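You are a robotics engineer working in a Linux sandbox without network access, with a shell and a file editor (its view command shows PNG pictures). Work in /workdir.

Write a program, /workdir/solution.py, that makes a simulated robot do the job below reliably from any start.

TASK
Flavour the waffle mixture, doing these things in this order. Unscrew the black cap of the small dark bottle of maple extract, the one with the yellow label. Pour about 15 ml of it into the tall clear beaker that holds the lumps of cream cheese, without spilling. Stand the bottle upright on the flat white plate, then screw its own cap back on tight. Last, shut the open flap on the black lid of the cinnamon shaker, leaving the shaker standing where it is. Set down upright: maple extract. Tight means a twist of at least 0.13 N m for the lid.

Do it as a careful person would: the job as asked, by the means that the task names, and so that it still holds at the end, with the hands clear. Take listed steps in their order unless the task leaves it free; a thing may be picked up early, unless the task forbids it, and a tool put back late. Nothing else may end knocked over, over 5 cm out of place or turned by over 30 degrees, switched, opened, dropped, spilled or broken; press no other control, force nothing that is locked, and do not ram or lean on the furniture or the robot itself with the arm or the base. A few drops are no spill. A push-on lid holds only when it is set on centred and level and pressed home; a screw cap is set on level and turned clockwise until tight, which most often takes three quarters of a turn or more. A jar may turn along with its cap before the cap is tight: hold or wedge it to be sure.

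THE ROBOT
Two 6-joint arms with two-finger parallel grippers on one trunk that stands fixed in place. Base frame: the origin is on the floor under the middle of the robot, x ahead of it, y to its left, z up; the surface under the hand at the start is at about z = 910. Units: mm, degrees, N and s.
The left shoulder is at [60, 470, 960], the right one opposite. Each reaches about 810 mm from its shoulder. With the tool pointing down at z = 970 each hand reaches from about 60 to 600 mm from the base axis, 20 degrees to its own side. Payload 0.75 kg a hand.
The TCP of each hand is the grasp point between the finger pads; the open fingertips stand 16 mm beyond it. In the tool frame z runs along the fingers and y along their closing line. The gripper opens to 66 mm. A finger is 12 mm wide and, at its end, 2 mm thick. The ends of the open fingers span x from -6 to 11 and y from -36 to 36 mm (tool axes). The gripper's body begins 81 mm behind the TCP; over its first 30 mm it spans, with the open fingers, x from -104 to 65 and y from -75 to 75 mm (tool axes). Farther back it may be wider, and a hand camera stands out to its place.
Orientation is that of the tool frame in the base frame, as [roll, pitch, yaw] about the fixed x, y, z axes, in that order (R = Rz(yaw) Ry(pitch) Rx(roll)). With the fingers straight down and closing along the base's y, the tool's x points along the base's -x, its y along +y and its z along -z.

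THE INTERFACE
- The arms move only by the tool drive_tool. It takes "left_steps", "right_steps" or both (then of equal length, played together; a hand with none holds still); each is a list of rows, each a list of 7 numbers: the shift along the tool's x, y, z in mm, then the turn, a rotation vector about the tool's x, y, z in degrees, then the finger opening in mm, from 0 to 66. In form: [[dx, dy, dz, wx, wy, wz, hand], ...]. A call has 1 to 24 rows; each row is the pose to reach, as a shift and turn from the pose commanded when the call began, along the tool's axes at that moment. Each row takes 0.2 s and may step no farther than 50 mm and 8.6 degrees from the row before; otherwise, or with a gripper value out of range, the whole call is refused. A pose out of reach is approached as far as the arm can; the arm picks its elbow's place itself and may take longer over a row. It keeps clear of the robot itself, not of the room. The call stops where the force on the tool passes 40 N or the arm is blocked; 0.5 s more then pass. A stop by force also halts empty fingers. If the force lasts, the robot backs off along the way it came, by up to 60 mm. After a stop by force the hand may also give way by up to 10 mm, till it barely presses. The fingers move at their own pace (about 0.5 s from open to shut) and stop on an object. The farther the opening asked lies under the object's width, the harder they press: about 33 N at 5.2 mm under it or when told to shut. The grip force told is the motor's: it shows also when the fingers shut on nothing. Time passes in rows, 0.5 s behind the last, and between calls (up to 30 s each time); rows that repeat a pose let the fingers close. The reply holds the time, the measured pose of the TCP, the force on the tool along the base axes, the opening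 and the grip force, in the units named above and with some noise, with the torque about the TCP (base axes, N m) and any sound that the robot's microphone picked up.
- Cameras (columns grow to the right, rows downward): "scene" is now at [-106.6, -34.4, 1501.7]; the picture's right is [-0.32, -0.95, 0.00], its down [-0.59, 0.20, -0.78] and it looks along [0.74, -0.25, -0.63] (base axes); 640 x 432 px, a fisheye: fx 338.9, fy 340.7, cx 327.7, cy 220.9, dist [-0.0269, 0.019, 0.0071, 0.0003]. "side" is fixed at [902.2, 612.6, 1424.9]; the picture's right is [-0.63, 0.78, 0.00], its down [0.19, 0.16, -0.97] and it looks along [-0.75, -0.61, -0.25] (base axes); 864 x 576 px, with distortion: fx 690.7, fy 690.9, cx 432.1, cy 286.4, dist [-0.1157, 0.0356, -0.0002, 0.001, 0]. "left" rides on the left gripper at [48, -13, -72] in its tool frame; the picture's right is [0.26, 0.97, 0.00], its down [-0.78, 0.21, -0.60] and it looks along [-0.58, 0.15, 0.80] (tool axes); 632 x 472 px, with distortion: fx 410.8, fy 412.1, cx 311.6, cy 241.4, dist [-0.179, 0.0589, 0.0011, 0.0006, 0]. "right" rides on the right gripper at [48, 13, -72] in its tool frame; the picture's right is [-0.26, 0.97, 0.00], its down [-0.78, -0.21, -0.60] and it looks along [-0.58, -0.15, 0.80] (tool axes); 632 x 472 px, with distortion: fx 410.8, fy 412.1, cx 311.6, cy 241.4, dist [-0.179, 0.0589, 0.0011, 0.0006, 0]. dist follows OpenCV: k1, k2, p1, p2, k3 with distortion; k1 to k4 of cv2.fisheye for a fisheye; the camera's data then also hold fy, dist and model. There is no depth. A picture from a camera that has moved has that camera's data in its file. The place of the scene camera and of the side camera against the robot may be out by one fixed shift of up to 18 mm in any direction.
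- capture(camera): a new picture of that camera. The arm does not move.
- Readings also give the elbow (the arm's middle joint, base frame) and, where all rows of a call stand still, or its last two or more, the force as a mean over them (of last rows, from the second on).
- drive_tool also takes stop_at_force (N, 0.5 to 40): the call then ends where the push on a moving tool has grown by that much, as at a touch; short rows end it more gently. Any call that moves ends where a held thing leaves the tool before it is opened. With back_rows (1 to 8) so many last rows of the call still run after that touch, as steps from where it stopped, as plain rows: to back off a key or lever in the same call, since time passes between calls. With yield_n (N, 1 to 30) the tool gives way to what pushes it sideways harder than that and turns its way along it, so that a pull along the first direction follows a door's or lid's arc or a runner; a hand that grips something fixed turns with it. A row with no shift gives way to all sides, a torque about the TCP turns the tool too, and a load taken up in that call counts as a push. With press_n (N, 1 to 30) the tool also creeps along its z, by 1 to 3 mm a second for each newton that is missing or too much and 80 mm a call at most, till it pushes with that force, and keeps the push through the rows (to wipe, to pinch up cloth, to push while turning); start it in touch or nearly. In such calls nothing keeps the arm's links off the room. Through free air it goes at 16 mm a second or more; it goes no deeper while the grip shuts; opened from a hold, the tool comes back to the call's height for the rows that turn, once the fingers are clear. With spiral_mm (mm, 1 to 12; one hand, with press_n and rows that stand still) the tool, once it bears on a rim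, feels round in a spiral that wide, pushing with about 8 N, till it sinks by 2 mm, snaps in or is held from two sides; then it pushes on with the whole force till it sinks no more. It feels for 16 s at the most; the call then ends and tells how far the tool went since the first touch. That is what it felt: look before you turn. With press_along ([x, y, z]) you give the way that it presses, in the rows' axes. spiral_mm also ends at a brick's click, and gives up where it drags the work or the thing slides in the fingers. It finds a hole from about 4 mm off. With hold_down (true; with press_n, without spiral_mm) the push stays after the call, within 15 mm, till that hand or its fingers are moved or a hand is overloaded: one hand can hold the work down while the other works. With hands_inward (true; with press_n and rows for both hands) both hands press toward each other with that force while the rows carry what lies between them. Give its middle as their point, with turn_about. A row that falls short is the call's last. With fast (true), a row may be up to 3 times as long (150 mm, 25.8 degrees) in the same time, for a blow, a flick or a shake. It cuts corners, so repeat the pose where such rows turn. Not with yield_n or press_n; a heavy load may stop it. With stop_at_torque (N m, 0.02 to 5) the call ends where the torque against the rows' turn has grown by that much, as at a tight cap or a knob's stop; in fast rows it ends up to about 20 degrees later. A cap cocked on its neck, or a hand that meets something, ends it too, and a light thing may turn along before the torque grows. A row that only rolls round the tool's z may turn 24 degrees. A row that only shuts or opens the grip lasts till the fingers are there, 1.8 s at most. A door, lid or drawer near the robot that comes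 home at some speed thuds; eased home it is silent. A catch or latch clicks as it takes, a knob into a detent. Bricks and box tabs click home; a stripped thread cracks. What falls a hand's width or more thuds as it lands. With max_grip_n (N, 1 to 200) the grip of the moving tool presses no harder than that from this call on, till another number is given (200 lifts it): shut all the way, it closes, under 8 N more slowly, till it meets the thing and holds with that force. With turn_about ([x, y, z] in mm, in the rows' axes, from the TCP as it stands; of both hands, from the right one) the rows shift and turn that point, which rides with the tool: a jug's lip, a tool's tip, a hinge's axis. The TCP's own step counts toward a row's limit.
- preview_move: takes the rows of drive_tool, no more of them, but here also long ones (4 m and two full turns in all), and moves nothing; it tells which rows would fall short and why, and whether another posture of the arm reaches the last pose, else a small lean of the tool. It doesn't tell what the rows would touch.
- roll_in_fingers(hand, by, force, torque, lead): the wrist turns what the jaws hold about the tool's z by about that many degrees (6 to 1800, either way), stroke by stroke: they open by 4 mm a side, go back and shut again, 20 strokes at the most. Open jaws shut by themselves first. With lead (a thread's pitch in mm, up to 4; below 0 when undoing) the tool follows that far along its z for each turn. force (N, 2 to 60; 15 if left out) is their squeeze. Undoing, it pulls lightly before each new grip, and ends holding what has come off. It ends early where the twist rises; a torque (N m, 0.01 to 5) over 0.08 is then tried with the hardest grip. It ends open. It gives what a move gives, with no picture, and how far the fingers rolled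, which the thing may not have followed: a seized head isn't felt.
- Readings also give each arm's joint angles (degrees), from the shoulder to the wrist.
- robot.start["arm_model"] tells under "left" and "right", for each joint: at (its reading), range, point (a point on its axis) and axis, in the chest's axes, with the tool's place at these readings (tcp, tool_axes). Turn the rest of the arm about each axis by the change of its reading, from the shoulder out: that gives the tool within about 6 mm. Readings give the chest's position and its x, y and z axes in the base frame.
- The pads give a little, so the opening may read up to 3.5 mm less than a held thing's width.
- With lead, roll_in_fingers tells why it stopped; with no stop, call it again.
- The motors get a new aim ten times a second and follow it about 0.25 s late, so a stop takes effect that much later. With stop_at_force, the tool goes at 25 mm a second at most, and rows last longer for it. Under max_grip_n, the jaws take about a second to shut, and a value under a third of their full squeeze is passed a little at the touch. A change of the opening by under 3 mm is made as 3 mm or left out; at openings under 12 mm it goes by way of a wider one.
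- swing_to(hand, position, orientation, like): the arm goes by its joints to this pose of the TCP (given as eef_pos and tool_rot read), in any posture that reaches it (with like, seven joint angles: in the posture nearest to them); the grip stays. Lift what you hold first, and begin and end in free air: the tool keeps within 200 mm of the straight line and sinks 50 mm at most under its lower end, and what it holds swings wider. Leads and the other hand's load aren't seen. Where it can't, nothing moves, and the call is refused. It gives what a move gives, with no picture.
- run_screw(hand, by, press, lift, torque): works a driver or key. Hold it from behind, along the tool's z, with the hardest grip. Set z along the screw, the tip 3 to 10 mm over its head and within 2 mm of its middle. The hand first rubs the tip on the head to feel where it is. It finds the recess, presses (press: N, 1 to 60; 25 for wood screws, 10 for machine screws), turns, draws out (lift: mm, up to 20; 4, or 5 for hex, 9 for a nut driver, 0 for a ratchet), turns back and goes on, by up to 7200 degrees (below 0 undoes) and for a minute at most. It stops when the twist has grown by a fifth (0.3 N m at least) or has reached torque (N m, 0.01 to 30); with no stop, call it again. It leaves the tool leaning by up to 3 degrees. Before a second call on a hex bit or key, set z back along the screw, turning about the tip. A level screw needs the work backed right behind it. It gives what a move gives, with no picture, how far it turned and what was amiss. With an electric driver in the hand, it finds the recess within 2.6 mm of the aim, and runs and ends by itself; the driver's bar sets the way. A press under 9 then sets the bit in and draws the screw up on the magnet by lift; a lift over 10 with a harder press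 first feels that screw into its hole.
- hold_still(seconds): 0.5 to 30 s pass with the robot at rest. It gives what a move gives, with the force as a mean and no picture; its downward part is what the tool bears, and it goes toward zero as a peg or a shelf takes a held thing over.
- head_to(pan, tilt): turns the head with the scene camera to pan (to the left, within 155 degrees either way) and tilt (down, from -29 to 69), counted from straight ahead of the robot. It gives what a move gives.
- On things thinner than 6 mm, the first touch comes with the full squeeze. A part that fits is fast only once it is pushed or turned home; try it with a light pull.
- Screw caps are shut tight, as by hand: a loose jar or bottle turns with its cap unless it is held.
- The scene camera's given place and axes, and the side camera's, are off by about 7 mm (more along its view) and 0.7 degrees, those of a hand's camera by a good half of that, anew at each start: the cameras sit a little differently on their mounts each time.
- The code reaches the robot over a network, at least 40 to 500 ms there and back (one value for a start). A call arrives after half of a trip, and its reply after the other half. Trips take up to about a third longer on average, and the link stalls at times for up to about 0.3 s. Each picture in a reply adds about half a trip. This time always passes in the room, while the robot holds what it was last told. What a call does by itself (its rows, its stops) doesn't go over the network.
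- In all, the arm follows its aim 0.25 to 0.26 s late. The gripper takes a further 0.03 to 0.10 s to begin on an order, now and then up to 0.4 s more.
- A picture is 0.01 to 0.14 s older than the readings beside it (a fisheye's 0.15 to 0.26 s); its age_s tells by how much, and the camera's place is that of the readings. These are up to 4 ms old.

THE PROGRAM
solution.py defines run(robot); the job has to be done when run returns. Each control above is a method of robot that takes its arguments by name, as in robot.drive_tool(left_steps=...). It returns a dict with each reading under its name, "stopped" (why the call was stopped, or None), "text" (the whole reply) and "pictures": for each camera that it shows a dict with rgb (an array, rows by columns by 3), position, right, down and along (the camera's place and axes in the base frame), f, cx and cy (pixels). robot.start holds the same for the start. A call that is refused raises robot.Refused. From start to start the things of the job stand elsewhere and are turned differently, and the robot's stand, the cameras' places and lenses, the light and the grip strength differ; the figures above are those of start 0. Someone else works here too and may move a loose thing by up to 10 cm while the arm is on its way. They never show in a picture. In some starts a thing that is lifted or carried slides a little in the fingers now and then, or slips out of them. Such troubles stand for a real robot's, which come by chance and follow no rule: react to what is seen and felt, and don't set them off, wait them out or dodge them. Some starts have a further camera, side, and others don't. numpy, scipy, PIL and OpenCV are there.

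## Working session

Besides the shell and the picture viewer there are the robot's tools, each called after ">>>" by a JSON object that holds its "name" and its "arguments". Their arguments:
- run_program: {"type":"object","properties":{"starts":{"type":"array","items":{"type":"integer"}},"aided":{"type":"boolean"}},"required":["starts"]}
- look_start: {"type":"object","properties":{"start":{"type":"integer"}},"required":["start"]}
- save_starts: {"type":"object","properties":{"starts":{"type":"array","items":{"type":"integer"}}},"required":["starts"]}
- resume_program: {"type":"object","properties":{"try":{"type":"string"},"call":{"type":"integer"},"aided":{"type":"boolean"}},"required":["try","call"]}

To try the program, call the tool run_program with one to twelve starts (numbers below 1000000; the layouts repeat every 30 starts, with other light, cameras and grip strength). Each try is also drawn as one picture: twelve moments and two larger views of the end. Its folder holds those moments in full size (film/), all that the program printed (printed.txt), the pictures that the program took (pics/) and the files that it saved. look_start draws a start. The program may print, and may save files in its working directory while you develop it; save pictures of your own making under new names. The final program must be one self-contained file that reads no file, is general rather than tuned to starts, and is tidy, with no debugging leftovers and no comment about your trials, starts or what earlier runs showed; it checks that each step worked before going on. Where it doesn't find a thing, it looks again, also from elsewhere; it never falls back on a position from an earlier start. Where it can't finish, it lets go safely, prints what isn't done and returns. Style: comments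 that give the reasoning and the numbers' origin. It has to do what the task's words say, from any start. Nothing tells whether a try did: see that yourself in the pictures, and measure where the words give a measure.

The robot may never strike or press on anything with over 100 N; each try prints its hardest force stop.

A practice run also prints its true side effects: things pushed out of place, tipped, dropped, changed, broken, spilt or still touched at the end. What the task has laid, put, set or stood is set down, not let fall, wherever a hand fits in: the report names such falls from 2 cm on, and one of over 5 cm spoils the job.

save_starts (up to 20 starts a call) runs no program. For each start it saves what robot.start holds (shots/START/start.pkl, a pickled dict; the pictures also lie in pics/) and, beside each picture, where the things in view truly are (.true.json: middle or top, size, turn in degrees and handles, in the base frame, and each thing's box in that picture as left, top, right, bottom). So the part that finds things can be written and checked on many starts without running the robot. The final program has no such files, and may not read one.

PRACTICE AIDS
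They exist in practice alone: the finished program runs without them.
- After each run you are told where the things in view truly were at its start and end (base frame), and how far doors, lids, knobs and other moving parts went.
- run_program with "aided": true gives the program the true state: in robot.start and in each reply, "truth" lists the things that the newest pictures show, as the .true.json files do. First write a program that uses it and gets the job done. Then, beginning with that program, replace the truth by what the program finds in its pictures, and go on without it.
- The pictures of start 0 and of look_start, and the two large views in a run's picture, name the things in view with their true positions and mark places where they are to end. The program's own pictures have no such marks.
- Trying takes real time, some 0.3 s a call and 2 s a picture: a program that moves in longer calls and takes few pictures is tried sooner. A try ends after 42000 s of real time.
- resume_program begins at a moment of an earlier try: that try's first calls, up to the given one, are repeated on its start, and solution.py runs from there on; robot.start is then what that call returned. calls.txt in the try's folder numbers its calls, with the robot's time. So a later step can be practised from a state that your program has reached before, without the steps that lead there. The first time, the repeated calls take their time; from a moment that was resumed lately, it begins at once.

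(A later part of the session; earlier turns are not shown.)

```bash
cd /workdir; cat src/e_pour.py src/g_flap.py src/h_run.py; cat dev/build.py dev/x4.py dev/x8.py
```

```text
    # ---- pouring

    def pour_pose(self, rim, height):
        """The left hand beside a rim, where rolling it tips the bottle's mouth over the opening."""
        left = self.left
        azimuth = left.azimuth(rim + POUR_SIDE * heading(left.azimuth(rim) + 90))
        beside = rim + POUR_SIDE * heading(azimuth + 90) - 6 * heading(azimuth)
        for pitch in (30, 25, 20):  # steeper keeps the gripper's body higher; flatter reaches farther
            if left.posture(beside + UP * HOVER + 30 * heading(azimuth), aim(azimuth, pitch), WRIST_DOWN) is not None:
                break
        return beside + UP * height, aim(azimuth, pitch)

    def line_up(self):
        """Bring the bottle over the rim. Each arm is up to 20 mm wrong about its own place, so the
        right hand's camera measures from bottle to beaker in one picture. Gives that camera's close
        view of the beaker's floor with the beaker, or None if the beaker is not where it was."""
        left, right = self.left, self.right
        self.survey("beaker")
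        left.go(left.tcp + 110 * UP, left.axes, within=10, speed=100)
        foot = self.place("beaker")
        tcp, axes = self.pour_pose(foot + UP * BEAKER_HEIGHT, HOVER)
        self.travel(left, tcp, axes, WRIST_DOWN, speed=120)
        axes = axes @ matrix(UP * READY_ROLL)
        left.go(tcp, axes, within=10)
        self.survey()
        if norm(self.place("beaker") - foot) > 20:
            return None
        azimuth = right.azimuth(foot)
        # The camera sits to one side, so this much aside it has the beaker between the fingers.
        aside = 1.6 * right.eye[1] * heading(azimuth + 90)
        self.travel(right, at_height(foot - 200 * heading(azimuth) + aside, 1075), aim(azimuth, 48), self.home[right])
        for reach in (50, 15, 15, 15, 15, 15, 15):
            view, believed = right.look(), left.in_room(self.held)
            beaker = view.find(BEAKER, foot, reach, lean=2, rise=20)
            bottle = view.find(UNCAPPED, believed.foot, 50, believed.axis, lean=5, rise=35)
            if beaker.score < 0.4 or bottle.score < 0.35:
                return None
            foot = beaker.foot
            miss = self.pour_pose(beaker.point(BEAKER_HEIGHT), POUR_HEIGHT)[0] - bottle.point(BODY_GRIP)
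            if norm(flat(miss)) < 6 and abs(miss[2]) < 4:
                break
            left.go(left.tcp + (flat(miss) if norm(flat(miss)) > 15 else miss), axes, within=2.5, speed=60)
        else:
            return None
        right.go(at_height(foot - 155 * heading(azimuth) + aside, COUNTER + 65), aim(azimuth, 52), within=8)
        self.link.call("hold_still", seconds=1)  # later pictures are compared with this one
        view = right.look()
        beaker = view.find(BEAKER, foot, 15, lean=2, rise=15)
        return (view, beaker) if beaker.score > 0.4 and norm(flat(beaker.foot - foot)) < 12 else None

    def tilt(self):
        return math.degrees(math.acos(self.left.in_room(self.held).axis[2]))

    def tip(self, degrees):
        if not self.left.drive(self.left.order + self.left.rolled(degrees), turn=20, rest=2):
            raise Trouble("the left hand was stopped while it poured")

    def dose(self, view, beaker):
        """Tip the bottle bit by bit while the extract gathers under the cheese. How full the bottle
        is only decides when it begins to run. 15 ml stand 4 mm deep, too little to read against the
        cheese; but the pool closes over the floor, 66 mm wide, at about 13 ml, and a step gives 2."""
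        wall = np.array([ring(34, height, range(-65, 66)) for height in np.arange(10, 34, 0.25)])
        wall = beaker.foot + wall @ view.frame(beaker.foot, beaker.axis)
        empty = view.at(view.light, wall)
        in_sight = np.isfinite(empty).all(0)
        if in_sight.mean() < 0.5:
            raise Trouble("cannot see the beaker's floor")

        def dark_band():
            """All along the front wall, how many mm have turned dark."""
            now = self.right.look()
            return 0.25 * (now.at(now.light, wall) < 0.55 * empty).sum(0)[in_sight]

        self.tip(20)
        while (band := dark_band()).mean() < 0.3:
            if self.tilt() > 110:
                raise Trouble("nothing has reached the beaker")
            self.tip(3)
        onset = self.tilt()
        # The floor closes 6 to 9 degrees after the first drops; 12 would be 20 ml at the least.
        while np.percentile(band, 10) < 3 and self.tilt() < onset + 11:
            self.tip(2 if self.tilt() < onset + 3 and band.mean() < 2 else 1.2)
            band = dark_band()
        self.tip(1.5)
        return dark_band

    def back_to_station(self):
        """There the left hand hides nothing from the scene camera."""
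        left = self.left
        self.go_home(self.right)
        tcp, axes = left.forward(self.station[left])[:2]
        if norm(tcp - left.tcp) > 20:
            self.travel(left, tcp + 110 * UP, axes, WRIST_UP, speed=120)
            left.go(tcp, axes, speed=80)
        left.check_hold(2 * BOTTLE_RADIUS)

    def pour(self):
        left = self.left
        for _ in range(4):
            if sight := self.line_up():
                break
            left.go(at_height(left.tcp, COUNTER + BEAKER_HEIGHT + HOVER), left.axes, within=10, speed=60)
            self.back_to_station()
        else:
            raise Trouble("cannot line the bottle up with the beaker")
        ready = left.order
        try:
            dark_band = self.dose(*sight)
            self.link.call("hold_still", seconds=0.5)
        finally:
            left.drive(ready)
            left.go(left.tcp + UP * (HOVER - POUR_HEIGHT), left.axes @ matrix(UP * -READY_ROLL), within=10, speed=60)
        if np.percentile(dark_band(), 25) < 3:
            raise Trouble("too little has reached the beaker")

    # ---- the shaker

    def look_at_lid(self):
        """The lid's middle, the way to its open half, and the tool's axes. Pitched, and rolled to
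        have its camera on top, the hand looks straight down and reaches farthest."""
        arm = self.left
        for _ in range(4):
            self.survey("shaker")
            lid = self.place("shaker") + UP * SHAKER_HEIGHT
            azimuth = arm.azimuth(lid)
            axes = next((axes for axes in (aim(azimuth, pitch, -165) for pitch in (55, 45))
                         if arm.posture(lid + 90 * UP + 50 * heading(azimuth), axes) is not None), aim(azimuth, 35, -165))
            for height, reach in ((90, 60), (55, 15)):
                self.travel(arm, lid + height * UP - axes @ FINGERTIP, axes, self.home[arm])
                view = arm.look()
                found = view.find(LID, lid, reach, lean=2, rise=reach / 3 + 5)
                lid = found.foot
                if found.score < 0.3:
                    break
            else:
                # The open half is a brown sieve; the rest is black.
                angles = np.arange(0, 360, 10)
                r, g, _ = view.at(view.rgb, lid + np.array([ring(radius, -2, angles) for radius in range(10, 25, 2)])).T
                brown = np.nan_to_num(r - g).mean(1) @ [heading(angle) for angle in angles]
                return lid, unit(brown), axes
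            self.go_home(arm)
        raise Trouble("the left hand cannot see the shaker")

    def shut_flap(self):
        """The flap is hinged across the lid's middle. The shut fingers come down behind it, fold it
        over and press near its edge, which is still over the shaker's foot, till it clicks."""
        arm = self.left
        for edge in (19, 22, 16):
            lid, forward, axes = self.look_at_lid()
            arm.set_fingers(0)
            for ahead, height in ((-25, 50), (-25, 24), (edge, 22)):
                arm.go(lid + ahead * forward + UP * height - axes @ FINGERTIP, axes, within=2.5, speed=50)
            self.link.heard.clear()
            arm.lower(32)
            for force in (10, 18, 26, 32, 36, 40, 44):
                if "click" in self.link.heard or not arm.bear_down(force):
                    break
            arm.go(lid + edge * forward + UP * 60 - axes @ FINGERTIP, axes, within=10, speed=60)
            arm.set_fingers(OPEN)
            if "click" in self.link.heard:
                return self.go_home(arm)
        raise Trouble("the flap does not click shut")

    # ---- giving up

    def let_go(self):
        """Set down on the bare spot whatever is held, and take both hands clear."""
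        left, right = self.left, self.right
        if left.joints[4] < 0 and not left.load:
            self.release(left)
        for last_load in (False, True):
            if right.load and right.gap > CAP_WIDTH / 2:
                self.set_aside()
            self.start_over()
            if last_load or not left.load or left.gap < CAP_WIDTH / 2:
                break
            self.hand_back()
        self.go_home(left)


def run(robot):
    job = Job(robot)
    steps = [("unscrew the cap", job.open_bottle), ("pour 15 ml into the beaker", job.pour),
             ("stand the bottle on the plate", job.stand_on_plate), ("screw the cap on tight", job.cap_bottle),
             ("shut the shaker's flap", job.shut_flap)]
    for number, (name, step) in enumerate(steps):
        try:
            step()
        except (Trouble, robot.Refused) as trouble:
            print(f"Not done: {name}: {trouble}.")
            if step == job.pour:  # the bottle is best put away and shut all the same
                continue
            for name, _ in steps[number + 1:]:
                print(f"Not done: {name}.")
            try:
                job.let_go()
            except (Trouble, robot.Refused) as trouble:
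                print(f"The hands stay as they are, rather than drop anything: {trouble}.")
            return
# usage: build.py step,step,... [run:step to resume after] [extra.py]
import sys,glob,base64,pickle
src=''.join(open(f).read() for f in sorted(glob.glob('/workdir/src/[a-z]_*.py')))
if len(sys.argv)<2: open('/workdir/solution.py','w').write(src); print('final',src.count('\n')); sys.exit()
state=''; extra=''; verbose=False; watch=False
for a in sys.argv[2:]:
    if a.endswith('.py'): extra+=open(a).read()
    elif a=='-v': verbose=True
    elif a=='-w': watch=True
    else:
        r,s=a.split(':'); f=glob.glob(f'/workdir/runs/{r}*/state_{s}.pkl')[0]; b=open(f,'rb').read(); state=base64.b64encode(b).decode(); print('resume',f.split('/')[3],'call',pickle.loads(b)['n'])
open('/workdir/solution.py','w').write(src+open('/workdir/dev/hooks.py').read()+f'\nVERBOSE={verbose}\nWATCH={watch}\nPLAN={sys.argv[1].split(",")!r}\nSTATE={state!r}\n'+extra)
def finish(job):
    job.withdraw(45); job.see_bottle(CAPPED,Found(job.stood,UP,1.0),True); job.go_home(job.right,capped_at(job.stood))
def capshot(job):
    a=job.right; v=a.look(); b=a.in_room(job.hanging); f=a.in_hand(v.find(CAP,b.foot-4*UP,5,lean=3,rise=10)); print('cap in hand',f.foot,f.axis*57.3,'believed',job.hanging.foot,tru())
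def t(job): job.link.look('scene'); print(tru()); show(job.right)
def prep(job):
    job.link.call("head_to", pan=HEAD[0], tilt=HEAD[1]); job.link.call("hold_still", seconds=0.5); job.survey(*THINGS)
_ll=Job.look_at_lid
def _ll2(self):
    r=_ll(self); print('   lid',r[0],'forward %.0f'%bearing(r[1]),'pitch %.0f'%math.degrees(math.asin(-r[2][2,2])),[(k,t['centre']) for k,t in DEV['truth'].items() if 'flap' in k or 'shaker cap' in k]); return r
Job.look_at_lid=_ll2
def relook(job): job.look_at_lid()

_hc=Job.hang_cap
def _hc2(self,b): _hc(self,b); print('   hang_cap %.1f'%b)
Job.hang_cap=_hc2
_hb=Job.hand_back
def _hb2(self): _hb(self); print('   handed back',DEV['n'],DEV['t'],self.right.tcp,tru())
Job.hand_back=_hb2
_tip=Job.tip
def _tip2(self,d): t=_time.time(); _tip(self,d); print('   tip',DEV['n'],'t',DEV['t'],'tilt %.1f'%self.tilt(),'real %d'%(_time.time()-t),tru('maple extract bottle'))
Job.tip=_tip2
_at=View.at
def _at2(self,im,P):
    r=_at(self,im,P)
    if P.shape==(96,131,3):
        if 'empty' not in DEV or DEV['empty'][0] is not P: DEV['empty']=(P,r)
        else:
            e=DEV['empty'][1]; b=.25*(r<.55*e).sum(0)[np.isfinite(e).all(0)]; print('      band',DEV['n'],np.percentile(b,[10,25,50,75]),'mean %.1f'%b.mean(),'seen %.2f'%np.isfinite(e).all(0).mean())
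    return r
View.at=_at2

_sd=Job.set_down
def _sd2(self,*a):
    r=_sd(self,*a); print('   stood',r); return r
Job.set_down=_sd2
_co=Job.centre_on
def _co2(self,shape,b,grip,standing=False):
    n=DEV['n']; t=self.right.tcp; r=_co(self,shape,b,grip,standing); s=self.right.in_hand(r)
    print('   centred',SHAPES[id(shape)],'calls',DEV['n']-n,'moved',self.right.tcp-t,'miss',s.point(grip),'lean',s.axis[:2]*57.3,'sc %.2f'%r.score); return r
Job.centre_on=_co2
_fm=Job.find_mouth
def _fm2(self):
    s=self.stood; r=_fm(self); DEV['mouth']=r; print('   mouth moved',(self.stood-s)@self.down(s,UNWOUND)); return r
Job.find_mouth=_fm2
_cd=Job.cap_depth
def _cd2(self):
    r=_cd(self); print('   seen_depth %.1f'%r); return r
Job.cap_depth=_cd2
_sc=Job.set_cap_on
def _sc2(self):
    _sc(self); print('   seated depth %.1f'%(self.right.tcp[2]-self.stood[2]-79)); print('   mouth err',((self.right.tcp-DEV['mouth'])@self.right.axes)[:2])
Job.set_cap_on=_sc2

def trace(job):
    c=Link.call
    def _t(self,name,**kw):
        r=c(self,name,**kw)
        if 'clock' in r: print('    ~',DEV['n'],'L',job.left.tcp,job.left.axes[:,0]*57.3,'R',job.right.tcp,job.right.gap,tru('maple extract bottle'))
        return r
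    Link.call=_t
    s=Arm.set_fingers
    def _s(self,o):
        if o==0: self.link.look('right'); self.link.look('left')
        s(self,o)
    Arm.set_fingers=_s

_lal=Job.look_at_load
def _lal2(self):
    r=_lal(self); print('   load slid %.1f'%r,self.hanging.foot,self.hanging.axis*57.3,tru('maple extract bottle')); return r
Job.look_at_load=_lal2
_cg=Job.choose_grasp
def _cg2(self,*a):
    t=_time.process_time(); r=_cg(self,*a); print('   way',r,'cpu %.1f'%(_time.process_time()-t),'bias',self.bias); return r
Job.choose_grasp=_cg2

_fl=View.find_lying
def _fl2(self,shape,c,reach):
    t=_time.process_time(); f=_fl(self,shape,c,reach); FINDS.append((DEV['pic'],'CAPPED',c,f.foot,f.axis,f.score))
    print('   lying',DEV['pic'],'%.2f'%f.score,f.point(47),'d',f.point(47)-c,'az %.0f up %.0f'%(bearing(f.axis),f.axis[2]*57.3),'cpu %.0f'%(_time.process_time()-t),tru()); return f
View.find_lying=_fl2
```

```bash
cd /workdir; cat src/b_vision.py
```

```text
# ------------------------------------------------------------------------------------ vision
# Every thing of the job is a body of revolution. It is found by laying its outline over the
# picture and asking each piece of the outline for the kind of edge that belongs there.

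DARK, YELLOW, TAN, GREY, GLASSY, WHITE = range(6)  # what lies on the inner side of an edge


class Shape:
    """profile: (radius, height, edge kind of the stretch that begins there), from the foot up.
    rings: (radius, height, kind, side, arc), level circles whose inner side is above (-1), below
    (1) or toward the axis (0), seen within arc degrees of their nearest point.
    filling: rates what lies inside the outline, from 0 to 1."""

    def __init__(self, profile, rings=(), step=2.5, filling=None):
        self.profile = np.array([p[:2] for p in profile], float).reshape(-1, 2)
        self.kinds = [p[2] for p in profile]
        self.rings, self.step, self.filling = rings, step, filling
        self.middle = max([p[1] for p in list(profile) + list(rings)]) / 2
        self.known = {}

    def outline(self, out, up):
        """Points, outward directions and kinds of the edges seen from (out, 0, up)."""
        key = (round(math.degrees(math.atan2(up - self.middle, out))),
               round(20 * math.log(math.hypot(out, up - self.middle))))
            self.known[key] = self.trace(np.array([max(out, 1.0), 0.0, up]))

    def trace(self, eye):
        parts = []

        def add(radius, height, angle, tangent, outward, kind):
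            """tangent and outward are given as (radial, around, up)."""
            radius, height, angle = np.broadcast_arrays(radius, height, angle)
            c, s = np.cos(angle), np.sin(angle)
            turned = [np.column_stack([v[0] * c - v[1] * s, v[0] * s + v[1] * c, v[2] + 0 * c])
                      for v in (tangent, outward)]
            parts.append((np.column_stack([radius * c, radius * s, height]), *turned,
                          np.full(len(c), kind)))

        def around(radius):
            return np.linspace(-np.pi, np.pi, 2 * int(np.pi * radius / self.step), endpoint=False)

        runs = np.diff(self.profile, axis=0)
        normals = unit(runs[:, ::-1] * [1, -1])
        for i, (run, normal) in enumerate(zip(runs, normals)):
            radius, height = self.profile[i]
            if self.kinds[i] is None:
                continue
            # A cone's limb lies where its normal is square to the line of sight.
            grazing = normal[0] * radius + normal[1] * (height - eye[2])
            if abs(grazing) < abs(normal[0] * eye[0]):
                count = max(1, int(norm(run) / self.step))
                along = (np.arange(count) + 0.5) / count
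                for side in (-1, 1):
                    add(radius + along * run[0], height + along * run[1],
                        side * math.acos(grazing / (normal[0] * eye[0])),
                        (run[0], 0, run[1]), (normal[0], 0, normal[1]), self.kinds[i])
            # A convex corner shows where only one of its two faces looks at the eye.
            if i and runs[i - 1, 0] * run[1] > runs[i - 1, 1] * run[0]:
                angle = around(radius)
                before, after = (n[0] * (eye[0] * np.cos(angle) - radius) + n[1] * (eye[2] - height)
                                 for n in (normals[i - 1], normal))
                mean = normals[i - 1] + normal
                add(radius, height, angle[before * after < 0], (0, 1, 0), (mean[0], 0, mean[1]),
                    self.kinds[i])
        limbs = sum(len(part[0]) for part in parts)
        for radius, height, kind, side, arc in self.rings:
            angle = around(radius)
            add(radius, height, angle[np.abs(angle) <= math.radians(arc)], (0, 1, 0),
                (1 - abs(side), 0, side), kind)

        points, tangents, outward, kinds = map(np.concatenate, zip(*parts))
        sight = unit(eye - points)
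        across = unit(np.cross(tangents, sight))
        across *= np.sign((across * outward).sum(1))[:, None]
        painted = np.arange(len(points)) >= limbs
        seen = np.ones(len(points), bool)
        if len(self.profile):  # drop edges that have the body itself before or behind them
            ray = points[:, None] + sight[:, None] * np.arange(-90, 90, 1.5)[:, None]
            heights = self.profile[:, 1] + 1e-6 * np.arange(len(self.profile))
            wall = np.interp(ray[..., 2], heights, self.profile[:, 0], left=0, right=0)
            inside = np.hypot(ray[..., 0], ray[..., 1]) < wall - 0.4
            seen = ~inside[:, 61:].any(1) & (painted | ~inside.any(1))
        return points[seen], across[seen], kinds[seen]


def ring(radius, height, angles):
    return np.array([heading(a) * radius + UP * height for a in angles])


def middle_of(values):
    """The median along the last axis, with unseen values counted as low."""
    return np.median(np.nan_to_num(values, nan=-9), -1)


def ramp(value, bad, good):
    return np.clip((value - bad) / (good - bad), 0.1, 1)


def holds_cheese(view, place):
    """Pale, slightly warm lumps fill the lowest 40 mm of the beaker, over its cold grey foot.
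    The wooden board is far warmer than either."""
    lumps = place(np.vstack([ring(12, 28, range(0, 360, 60)), ring(18, 22, (-50, 0, 50))]))
    foot = place(ring(41, 4, range(-60, 61, 20)))
    warmth = np.nan_to_num(view.at(view.warmth, lumps))
    warmer = middle_of(warmth) + middle_of(-view.at(view.warmth, foot))
    beside = np.nan_to_num(view.at(view.warmth, place(ring(60, 0, range(-105, 106, 15)))))
    return (ramp(warmer, -0.03, 0.03) * ramp(np.sort(warmth)[..., -3], 0.2, 0.14)
            * ramp((beside < 0.08).mean(-1), 0.4, 0.9)
            * ramp(middle_of(view.at(view.light, lumps)), 0.25, 0.45))


def stands_free(view, place):
    """From afar, a pot among the cords has much the beaker's edges, but no bare counter round it."""
    beside = view.at(view.light, place(ring(60, 0, range(-105, 106, 15))))
    return holds_cheese(view, place) * ramp(middle_of(beside), 0.8, 1.0)


def is_plate(view, place):
    """The plate is pale all over, and its near rim casts a shadow, which a paper does not."""
    face = place(np.vstack([ring(35, 8, range(0, 360, 45)), ring(70, 15, range(0, 360, 20))]))
    pale = (view.at(view.light, face) > 0.7) & (view.at(view.warmth, face) < 0.08)
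    rim, under = (view.at(view.light, place(ring(radius, 19, range(-50, 51, 10)))) for radius in (76, 91))
    return ramp(pale.mean(-1), 0, 0.7) * ramp(middle_of(1 - under / (rim + 0.01)), 0, 0.12)


# Sizes are measured from pictures of the things themselves.
BOTTLE_RADIUS, BOTTLE_HEIGHT, CAPPED_HEIGHT, CAP_HEIGHT = 20.0, 91.0, 94.0, 18.0
GLASS = [(0, 0, DARK), (17.6, 0, DARK), (20.1, 2.5, DARK), (20.1, 6.3, YELLOW), (20.1, 55.2, DARK),
         (18.7, 61.6, DARK), (15.1, 65.6, DARK), (11.9, 69.5, DARK), (8.5, 74, DARK)]
LABEL = [(20.1, 6.3, YELLOW, -1, 65), (20.1, 55.2, YELLOW, 1, 65)]
CAPPED = Shape(GLASS + [(8.5, 76.3, DARK), (11.3, 76.3, DARK), (11.3, 93, DARK), (10.3, 94, DARK),
                        (0, 94, None)], LABEL)
UNCAPPED = Shape(GLASS + [(8.5, 91, DARK), (0, 91, None)], LABEL + [(20.1, 55.2, DARK, -1, 80)], 1.5)
LABELLED = Shape([(20.1, 6.3, YELLOW), (20.1, 55.2, None)], LABEL)  # shows among black fingers too
CAP = Shape([(0, 0, DARK), (11.3, 0, DARK), (11.3, 16.8, DARK), (10.3, 17.8, DARK), (0, 17.8, None)],
            step=1.5)
CAP_TOP = Shape([], [(10.8, CAP_HEIGHT, DARK, 0, 180)], 1.5)  # darker than the cap's wall and the fingers
BEAKER_RADIUS, BEAKER_HEIGHT = 58.0, 190.0  # with the spout
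BEAKER, DISTANT_BEAKER = (Shape([(36.4, 26, GLASSY), (44, 118, None)], [(51.2, 1, GREY, 0, 110)], 4, filling)
                          for filling in (holds_cheese, stands_free))
PLATE_RADIUS, PLATE_HEIGHT, PLATE_FLOOR = 85.0, 20.0, 7.0
PLATE = Shape([], [(83.5, 19, WHITE, 0, 180)], 6, is_plate)
PLATE_RIM = Shape([], PLATE.rings, 4)
SHAKER_RADIUS, SHAKER_HEIGHT, FLAP_LENGTH = 31.0, 131.0, 33.0
SHAKER = Shape([(0, 0, TAN), (30.5, 2, TAN), (30.5, 98, None), (31, 106, DARK), (31, 130, DARK),
                (0, 130, None)], [(31, 106, DARK, -1, 65)], step=4)
LID = Shape([(0, -24, DARK), (31, -24, DARK), (31, 0, DARK), (0, 0, None)])  # from its top down
# A finger's outline, as seen from its hand's camera: the far edge, the tip and the outer near
# edge. Each is two ends in tool axes, with y counted outward from the pad, and its outer side.
FINGER = [((-1.5, 0.2, 14), (-14.9, 3.8, -24), (-1, 0, 0)), ((1, 0, 16), (7, 0, 16), (0, 0, 1)),
          ((9.5, 3.1, 14), (16.2, 17.2, -19), (0, 1, 0))]


class Found:
    def __init__(self, foot, axis, score):
        self.foot, self.axis, self.score = foot, axis, score

    def point(self, height):
        return self.foot + self.axis * height


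class View:
    """One picture with its camera, and a map for each kind of edge."""

    def __init__(self, picture):
        self.camera = picture
        self.eye = np.array(picture["position"], float)
        self.axes = np.array([picture[k] for k in ("right", "down", "along")], float)
        self.focal = float(picture["f"])
        # Colours count relative to the brightest third of the picture, which is the pale
        # counter or wall: that takes out the exposure and the colour cast.
        rgb = cv2.GaussianBlur(np.asarray(picture["rgb"], np.float32), (0, 0), 0.7)
        sparse = rgb[::4, ::4].reshape(-1, 3)
        pale = sparse[sparse.min(1) >= np.percentile(sparse.min(1), 70)]
        self.rgb = rgb / np.maximum(np.median(pale, axis=0), 20)
        r, g, b = cv2.split(self.rgb)
        self.light, self.warmth = self.rgb.mean(2), (r - b) / (r + b + 0.3)
        # Faint edges are sought among pale things alone, or any cord would outshine them.
        faint = np.where(self.light > 0.3, np.log(self.light + 0.05), np.nan).astype(np.float32)
        # Each map is scaled so that a plain edge of its kind is a step of about 1.
        self.maps = {DARK: -2.5 * np.sqrt(np.minimum(self.rgb.max(2), 1) + 0.03),
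                     YELLOW: 12 * np.maximum((g - b) / (g + b + 0.15)
                                             - 1.2 * np.maximum(r - g, 0) / (r + g + 0.15), 0),
                     TAN: 7 * self.warmth, GREY: -8 * faint, GLASSY: -12 * faint, WHITE: 10 * faint}

    def project(self, points):
        x, y, z = np.moveaxis((points - self.eye) @ self.axes.T, -1, 0)
        k = self.camera["dist"]
        if self.camera["model"] == "fisheye":
            radius = np.hypot(x, y) + 1e-9
            angle = np.arctan2(radius, z)
            s = angle * angle
            scale = angle * (1 + s * (k[0] + s * (k[1] + s * (k[2] + s * k[3])))) / radius
            u, v = x * scale, y * scale
        else:
            x, y = x / np.maximum(z, 1e-3), y / np.maximum(z, 1e-3)
            s = np.minimum(x * x + y * y, 2.5)
            scale = 1 + s * (k[0] + s * (k[1] + s * k[4]))
            u = x * scale + 2 * k[2] * x * y + k[3] * (s + 2 * x * x)
            v = y * scale + k[2] * (s + 2 * y * y) + 2 * k[3] * x * y
        return np.stack([self.focal * u + self.camera["cx"],
                         self.camera["fy"] * v + self.camera["cy"]], -1)

    def finger_offset(self, tcp, axes, gap):
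        """How far, in tool axes, the hand's own fingers seem to be from their place; and a score."""
        points, across = [], []
        for side, line in itertools.product((-1, 1), FINGER):
            start, end, outward = np.array(line) * [1, side, 1] @ axes.T
            points.append(tcp + side * gap / 2 * axes[:, 1] + np.linspace(start, end, 16))
            normal = unit(np.cross(end - start, self.eye - points[-1]))
            across.append(normal * np.sign(normal @ outward)[:, None])
        points = np.concatenate(points)
        across = self.lay(points, np.concatenate(across))[1]
        offset = np.zeros(3)
        for step, count, cap in ((1.5, 10, 1), (0.4, 5, 1), (0.12, 5, 9)):
            grid = offset + step * np.array(list(itertools.product(range(-count, count + 1), repeat=3)))
            strength = np.nan_to_num(self.edges(self.project(points + (grid @ axes.T)[:, None]), across[None],
                                                np.full(len(points), DARK), 3 * step + 1))
            best = np.argmax(np.clip(strength, -0.5, cap).mean(1))
            offset = grid[best]
        return offset, float((strength[best] > 0.3).mean())

    def hide_fingers(self, tcp, axes, gap):
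        """Blank the hand's own fingers: two wedges that widen from the tips backward."""
        height, width = self.rgb.shape[:2]
        c = self.camera
        pixels = np.stack(np.meshgrid(np.arange(1.5, width, 4), np.arange(1.5, height, 4)), -1)
        lens = np.array([[c["f"], 0, c["cx"]], [0, c["fy"], c["cy"]], [0, 0, 1]], float)
        plane = cv2.undistortPoints(pixels.reshape(-1, 1, 2), lens, np.array(c["dist"], float))[:, 0]
        rays = unit(np.column_stack([plane, np.ones(len(plane))])) @ self.axes @ axes
        x, y, z = ((self.eye - tcp) @ axes + rays[:, None] * np.arange(20, 125, 2)[:, None]).T
        back, out = 17 - z, np.abs(y) - gap / 2
        hit = ((back > 0) & (out > 0.1 * back - 1) & (out < 3 + 0.43 * back)
               & (x > -1 - 0.35 * back) & (x < 9 + 0.21 * back)).any(0)
        hit = cv2.dilate(hit.reshape(pixels.shape[:2]).astype(np.uint8), np.ones((3, 3)))
        hidden = cv2.resize(hit, (width, height), interpolation=cv2.INTER_NEAREST) > 0
        for image in (self.light, self.warmth, self.maps[DARK]):
            image[hidden] = np.nan

    @staticmethod
    def sample(image, pixels):
        """Values at an array of pixel places; NaN where nothing is seen."""
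        places = np.clip(pixels, -9, 9999).astype(np.float32).reshape(-1, pixels.shape[-2], 2)
        values = cv2.remap(image, places, None, cv2.INTER_LINEAR, borderValue=(math.nan,) * 4)
        return values.reshape(pixels.shape[:-1] + image.shape[2:])

    def at(self, image, points):
        return self.sample(image, self.project(points))

    def edges(self, pixels, across, kinds, width):
        """How well an edge of each point's kind lies at pixels[..., point, :]."""
        strength = np.zeros(pixels.shape[:-1], np.float32)
        for kind in np.unique(kinds):
            here = pixels[..., kinds == kind, :]
            step = across[..., kinds == kind, :] * width
            strength[..., kinds == kind] = (self.sample(self.maps[kind], here - step)
                                            - self.sample(self.maps[kind], here + step))
        return strength

    def lay(self, points, outward):
        pixels = self.project(points)
        return pixels, unit(self.project(points + 0.1 * outward) - pixels)

    def rate(self, shape, place, strength, kinds):
        """One score in 0..1: every kind of edge has to be there, and enough of it in sight."""
        score = 1.0
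        for kind in np.unique(kinds):
            part = np.clip(strength[..., kinds == kind], -0.5, 1)
            seen = np.maximum(np.isfinite(part).sum(-1), 0.5 * part.shape[-1])
            score = score * np.maximum(np.nansum(part, -1) / seen, 0.01)
        return score ** (1 / len(np.unique(kinds))) * (shape.filling(self, place) if shape.filling else 1)

    def frame(self, foot, axis):
        """Axes at a thing's foot: toward the eye, sideways, along its axis."""
        toward = unit(self.eye - foot - ((self.eye - foot) @ axis) * axis)
        return np.array([toward, np.cross(axis, toward), axis])

    def search(self, shape, centre, axis, reach, rise, allowed, count):
        """The best few places within reach of centre across the axis, and rise along it."""
        frame = self.frame(centre, axis)
        out, _, up = frame @ (self.eye - centre)
        pixel = math.hypot(out, up - shape.middle) / self.focal  # mm that one pixel spans
        step = max(2 * pixel, reach / 85, 1.5)
        feet, scores = [], []
        for distance in np.arange(max(out - reach, step), out + reach, step):
            angle = np.arange(-np.pi, np.pi, step / distance)
            toward = np.outer(np.cos(angle), frame[0]) + np.outer(np.sin(angle), frame[1])
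            level = self.eye - up * axis - distance * toward
            keep = (np.linalg.norm(level - centre, axis=1) <= reach) & allowed(level)
            if not keep.any():
                continue
            toward, level = toward[keep], level[keep]
            frames = np.stack([toward, np.cross(axis, toward), axis + 0 * toward], 1)
            for lift in np.linspace(-rise, rise, 2 * int(rise / max(step, 4)) + 1) if rise > step else [0]:
                points, outward, kinds = shape.outline(distance, up - lift)
                feet.append(level + lift * axis)

                def place(local):
                    return local @ frames + feet[-1][:, None]

                pixels, across = self.lay(place(points[::2]), outward[::2] @ frames)
                strength = self.edges(pixels, across, kinds[::2], max(1.6, 0.8 * step / pixel))
                scores.append(self.rate(shape, place, strength, kinds[::2]))
        if not feet:
            return []
        feet, scores, best = np.concatenate(feet), np.concatenate(scores), []
        for _ in range(count):
            best.append(feet[np.argmax(scores)])
            scores[np.linalg.norm(feet - best[-1], axis=1) < 3 * step + 2] = 0
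        return best

    def fit(self, shape, foot, axis, lean, rise):
        """Move the outline onto the nearest edges. lean (degrees) and rise (mm) tell how far the
        axis and the height may plausibly be off."""
        foot0, axis0 = foot, axis
        pixel = norm(self.eye - foot - axis * shape.middle) / self.focal
        widest, width = min(10.0, 2 + 3 / pixel), 1.4 + 0.3 / pixel
        for span in (*np.geomspace(widest, 2.5, 5), 2.5, 0):
            frame = self.frame(foot, axis)
            local, outward, kinds = shape.outline(*(frame @ (self.eye - foot))[::2])
            points = foot + local @ frame
            pixels, across = self.lay(points, outward @ frame)
            if not span:
                strength = self.edges(pixels, across, kinds, width)
                return Found(foot, axis, float(self.rate(shape, lambda p: foot + p @ frame, strength, kinds)))
            offsets = np.arange(-span, span + 0.01, 0.25)
            strength = np.nan_to_num(self.edges(pixels + offsets[:, None, None] * across, across[None],
                                                kinds, 0.8 * width))
            peak = np.argmax(strength * np.exp(-0.5 * (offsets[:, None] / span) ** 2), 0)
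            weight = np.clip(strength[peak, np.arange(len(peak))], 0, 1)
            # Five small motions: three shifts and two leans about the middle.
            arm = local - [0, 0, shape.middle]
            motions = [*frame, *(np.outer(arm[:, 2], frame[i]) - np.outer(arm[:, i], axis) for i in (0, 1))]
            slopes = np.array([((self.project(points + 0.001 * m) - pixels) * across).sum(1) / 0.001
                               for m in motions]).T
            stiffness = (2 / np.array([40, 40, rise, math.radians(lean), math.radians(lean)])) ** 2
            home = np.r_[frame @ (foot0 - foot), frame[:2] @ (axis0 - axis)]
            change = np.zeros(5)
            for scale in np.geomspace(span, 0.7, 6):
                w = weight / (1 + ((offsets[peak] - slopes @ change) / scale) ** 2)
                change = np.linalg.solve(slopes.T @ (slopes * w[:, None]) + np.diag(stiffness),
                                         slopes.T @ (w * offsets[peak]) + stiffness * home)
            middle = foot + axis * shape.middle + change[:3] @ frame
            axis = unit(axis + change[3:] @ frame[:2])
            foot = middle - axis * shape.middle

    def find(self, shape, centre, reach, axis=UP, lean=3.0, rise=12.0, allowed=lambda feet: True):
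        starts = self.search(shape, np.asarray(centre, float), axis, reach, rise, allowed, 4)
        fits = [self.fit(shape, foot, axis, lean, rise or 1.0) for foot in starts]
        return max(fits, key=lambda f: f.score, default=Found(centre, axis, 0.0))


    def find_lying(self, shape, centre, reach):
        """A thing on its side, pointing any way, with its middle level with centre and within reach."""
        pixel = norm(self.eye - centre) / self.focal
        step = max(2 * pixel, 2.0)
        grid = np.array([(x, y, 0) for x, y in itertools.product(np.arange(-reach, reach, step), repeat=2)])
        fits = []
        for axis in map(heading, range(0, 360, 15)):
            foot = centre - shape.middle * axis
            frame = self.frame(foot, axis)
            points, outward, kinds = (part[::3] for part in shape.outline(*(frame @ (self.eye - foot))[::2]))
            pixels, across = self.lay(foot + grid[:, None] + points @ frame, outward @ frame)
            scores = self.rate(shape, None, self.edges(pixels, across, kinds, 0.8 * step / pixel), kinds)
            fits.append(self.fit(shape, foot + grid[np.argmax(scores)], axis, lean=4, rise=20))
        return max(fits, key=lambda f: f.score)
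```

```bash
cd /workdir; ls runs | tail -30; ls runs/055_start74; tail -30 runs/055_start74/log.txt; cat dev/hooks.py
```

```text
048_start30
048_start34
048_start39
048_start40
048_start42
048_start43
048_start44
048_start45
049_start34
049_start40
049_start42
049_start43
049_start44
049_start45
052_start60
052_start63
052_start65
052_start66
052_start67
052_start71
052_start74
052_start78
053_start66
054_start66
055_start64
055_start65
055_start66
055_start67
055_start73
055_start74
calls.txt
film
film.png
log.txt
pics
printed.txt
solution.py
   find (290, 'right') CAPPED 0.44 [ 389.7 -339.8  918. ] d [ 0.3 -0.1 -0.3] lean [ 0. -0.]
   centred CAPPED calls 7 moved [ 2.3 -1.1  1.1] miss [-1.7 -0.2 -2.1] lean [-0.7 -0.1] sc 0.44
   fingers 0 291 right [ 391.7 -339.4 1005.8] q [  21.4    0.8   99.4    0.2   80.5 -164.9] lead [ 0.2  0.6 -0.2 -0.4  0.2  0.3] gap 21.4 F [-11.8, -4.8, 0.5] T -0.02
   bear 292 32.0 F [-4.2, -2.0, 6.5] T -0.05 [ 391.8 -339.4 1005.7] q6 -165 lean [-0.8 -0. ] 
   bear 293 32.0 F [5.8, 2.0, 18.5] T 0.03 [ 391.9 -339.5 1005.5] q6 -165 lean [-0.8 -0. ] 
   bear 294 32.0 F [1.9, 0.8, 21.2] T -0.01 [ 391.8 -339.6 1005.4] q6 -165 lean [-0.8 -0. ] 
   bear 295 32.0 F [9.3, 2.0, 35.2] T 0.04 [ 391.6 -339.6 1005.4] q6 -165 lean [-0.8 -0. ] 
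   bear 296 32.0 F [0.3, -1.3, 25.0] T 0.08 [ 391.3 -340.7 1004.7] q6 -126 lean [-0.9 -0.2] 
   bear 297 32.0 F [1.3, 0.5, 31.5] T 0.21 [ 390.2 -340.7 1004.1] q6 -86 lean [-1.1 -0.3] 
   bear 298 32.0 F [-0.8, 0.4, 26.5] T 0.17 [ 390.  -338.1 1003.8] q6 -46 lean [-1.1  0. ] 
   STOP 299 stopped in row 6 (right hand): the force on the tool passed its limit at 40 N (the readings are from after the stop); the commanded pose is now the measured one
   bear 299 32.0 F [1.0, -0.3, 4.4] T 0.02 [ 389.9 -339.5 1004.3] q6 -6 lean [-0.9 -0.3] 
   bear 300 32.0 F [-1.4, 0.1, 4.1] T 0.12 [ 389.  -337.6 1004.3] q6 33 lean [-1. -0.] 
   bear 301 32.0 F [-3.1, 1.2, 11.8] T 0.09 [ 388.8 -335.5 1004.1] q6 73 lean [-1.1  0.2] 
   bear 302 32.0 F [12.4, 6.4, 24.1] T 0.22 [ 389.3 -335.3 1004. ] q6 113 lean [-0.9  0.2] 
   bear 303 32.0 F [8.1, 4.9, 27.4] T 0.23 [ 389.6 -337.6 1003.8] q6 153 lean [-0.6 -0.1] 
   fingers 66 305 right [ 390.7 -338.  1002.9] q [ 21.9   1.1  99.7  -0.2  80.3 153. ] lead [-0.3  0.4 -0.5 -0.1  0.4 -0.2] gap 66.0 F [-9.4, -3.8, -3.7] T -0.04
   find (307, 'right') CAPPED 0.53 [ 387.6 -339.7  918.2] d [-2.4  0.1  0.2] lean [-0.2  0.2]
   find (311, 'left') LID 1.00 [ 427.7  174.  1043.8] d [ 3.5 -5.8  2.8] lean [-0.4  0. ]
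   find (313, 'left') LID 0.99 [ 427.9  174.5 1045.3] d [0.1 0.5 1.5] lean [-0.3 -0. ]
   lid [ 427.9  174.5 1045.3] forward 173 pitch 55 [('cinnamon shaker flap', [429.0, 180.0, 1055.0]), ('cinnamon shaker cap', [430.0, 180.0, 1029.0])]
   fingers 0 314 left [ 419.8  180.6 1105.2] q [ 39.   -2.1  90.6  -0.4  56.9 165.5] lead [ 0.2 -0.2 -0.4  0.1 -0.1  0.2] gap 0.0 F [-4.2, 5.9, -2.3] T -0.05
   lower 326 True [ 402.1  182.  1079.5] by [ -2.    1.  -15.1] 
   bear 327 10 F [10.2, -7.1, 13.0] T 0.01 [ 399.8  183.  1064.1] q6 168 lean [ 26.2 -20.7] 
   bear 328 18 F [3.9, -3.0, 9.9] T -0.02 [ 399.4  183.  1063.8] q6 169 lean [ 26.3 -20.6] 
   bear 329 26 F [2.4, -1.6, 14.5] T -0.04 [ 399.   183.5 1063.4] q6 169 lean [ 26.1 -20.5] 
    > 330 heard: click
   bear 330 32 F [6.2, -4.8, 25.4] T -0.01 [ 398.3  183.8 1061.1] q6 169 lean [ 25.9 -20.3] 
   fingers 66 332 left [ 406.6  183.1 1111.9] q [ 40.2  -4.3  91.8  -1.5  58.  167.3] lead [ 0.2 -1.1 -0.6 -0.  -0.2  0.4] gap 66.0 F [4.7, -2.7, 1.3] T 0.0
maple  [391.0, -333.0, 962.0] y-13.0 t0 | lid [391.0, -333.0, 1003.0] y156.0 t0 | rel 169

# ======== development harness
FINAL=run
import pickle, base64, time as _time, traceback
np.set_printoptions(precision=1,suppress=True,linewidth=200)
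_LOG=open('log.txt','w'); _print=print
def print(*a,**k): _print(*a,file=_LOG,flush=True)
DEV=dict(n=0,truth={},pic=None)
_call=Link.call
def _c(self,name,**kw):
    r=_call(self,name,**kw); DEV['n']+=1
    if 'clock' in r: DEV['t']=r['clock']
    for t in r.get('truth',[]) or []: DEV['truth'][t['name']]=t
    if r.get('stopped'): print('   STOP',DEV['n'],r['stopped'])
    for l in r['text'].split('\n'):
        if (name!='capture' or 'heard' in l) and not l.startswith(('left_','right_','clock','chest','head ','stops so far','stopped in')) and l.strip() and 'joints allow' not in l: print('    >',DEV['n'],l[:200])
    if name=='capture': DEV['pic']=(DEV['n'],kw['camera'])
    if 'clock' in r: CALLS.append((DEV['n'],name,{k:v for k,v in r.items() if k not in('pictures','text','truth')}))
    return r
CALLS=[]
Link.call=_c
SHAPES={id(v):k for k,v in list(globals().items()) if isinstance(v,Shape)}
FINDS=[]
_find=View.find
def _f(self,shape,centre,reach,*a,**k):
    f=_find(self,shape,centre,reach,*a,**k)
    FINDS.append((DEV['pic'],SHAPES.get(id(shape)),np.array(centre),f.foot,f.axis,f.score))
    if DEV['pic'][1]!='scene' or VERBOSE: print('   find',DEV['pic'],SHAPES.get(id(shape)),'%.2f'%f.score,f.foot,'d',f.foot-centre,'lean',f.axis[:2]*57.3)
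    return f
View.find=_f
_al=Arm.look
def _al2(self):
    v=_al(self); LOOKS.append(dict(n=DEV['n'],side=self.side,pos=np.array(v.camera['position']),eye=v.eye,vaxes=v.axes,tcp=self.tcp,axes=self.axes,gap=self.gap,truth=dict(DEV['truth']))); return v
LOOKS=[]
Arm.look=_al2
def tru(*names):
    T=DEV['truth']; out=[]
    for n in names or ('maple extract bottle','lid'):
        if n in T: out.append('%s %s y%s t%s'%(n[:6],T[n]['centre'],T[n].get('yaw'),T[n].get('tilt')))
    if 'lid' in T and 'maple extract bottle' in T: out.append('rel %d'%((T['lid']['yaw']-T['maple extract bottle']['yaw']+180)%360-180))
    return ' | '.join(out)
def show(a,tag=''): print('  ',tag,DEV['n'],a.side,a.tcp,'q',a.joints,'lead',a.order-a.joints,'gap',a.gap,'F',a.read('force'),'T',a.read('wrist_torque')[2])
_sf=Arm.set_fingers
def _s(self,o): _sf(self,o); show(self,'fingers %d'%o)
Arm.set_fingers=_s
_bd=Arm.bear_down
def _b(self,f,roll=0.):
    r=_bd(self,f,roll)
    if WATCH: self.link.look('scene')
    print('   bear',DEV['n'],f,'F',self.read('force'),'T',self.read('wrist_torque')[2],self.tcp,'q6 %.0f'%self.joints[5],'lean',self.axes[:2,2]*57.3,tru('maple extract bottle') if WATCH else ''); return r
Arm.bear_down=_b
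_lo=Arm.lower
def _l(self,*a,**k):
    t=self.tcp
    if WATCH: self.link.look('scene'); print('      before',tru())
    r=_lo(self,*a,**k)
    if WATCH: self.link.look('scene')
    print('   lower',DEV['n'],r,t,'by',self.tcp-t,tru() if WATCH else ''); return r
Arm.lower=_l
def freeze(job):
    def enc(v):
        if isinstance(v,Arm): return ('@arm',v.side)
        if isinstance(v,Found): return ('@found',v.foot,v.axis,v.score)
        if isinstance(v,dict): return {enc(k):enc(x) for k,x in v.items()}
        return v
    return dict(job={k:enc(v) for k,v in job.__dict__.items() if k not in('link','left','right')},
        arms={a.side:{k:enc(v) for k,v in a.__dict__.items() if k!='link'} for a in (job.left,job.right)},last={k:v for k,v in job.link.last.items() if k not in('pictures','truth')},n=DEV['n'])
def thaw(robot,st):
    job=Job.__new__(Job); job.link=Link(robot)
    if 'clock' not in robot.start: job.link.last=st['last']
    def dec(v):
        if isinstance(v,tuple) and len(v) and isinstance(v[0],str) and v[0]=='@arm': return getattr(job,v[1])
        if isinstance(v,tuple) and len(v) and isinstance(v[0],str) and v[0]=='@found': return Found(*v[1:])
        if isinstance(v,dict): return {dec(k):dec(x) for k,x in v.items()}
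        return v
    for s,d in st['arms'].items():
        a=Arm.__new__(Arm); a.__dict__.update({k:dec(v) for k,v in d.items()}); a.link=job.link; setattr(job,s,a)
    job.__dict__.update({k:dec(v) for k,v in st['job'].items()}); DEV['n']=st['n']
    return job
def run(robot):
    job=thaw(robot,pickle.loads(base64.b64decode(STATE))) if STATE else Job(robot)
    try:
        for name in PLAN:
            t=_time.time()
            (getattr(job,name) if hasattr(job,name) else lambda: globals()[name](job))()
            print('==',name,'call',DEV['n'],'t',DEV.get('t'),'real %d'%(_time.time()-t),tru())
            pickle.dump(freeze(job),open('state_%s.pkl'%name,'wb'))
    except Exception:
        print("FAIL",name,[(f.name,f.lineno) for f in traceback.extract_tb(__import__("sys").exc_info()[2])][1:],traceback.format_exc().split("\n")[-2]); _print(traceback.format_exc()[-80:]); show(job.left); show(job.right)
        for c in ('scene','left','right'): job.link.look(c)
    pickle.dump((CALLS,FINDS),open('log.pkl','wb')); pickle.dump(LOOKS,open('looks.pkl','wb'))
```

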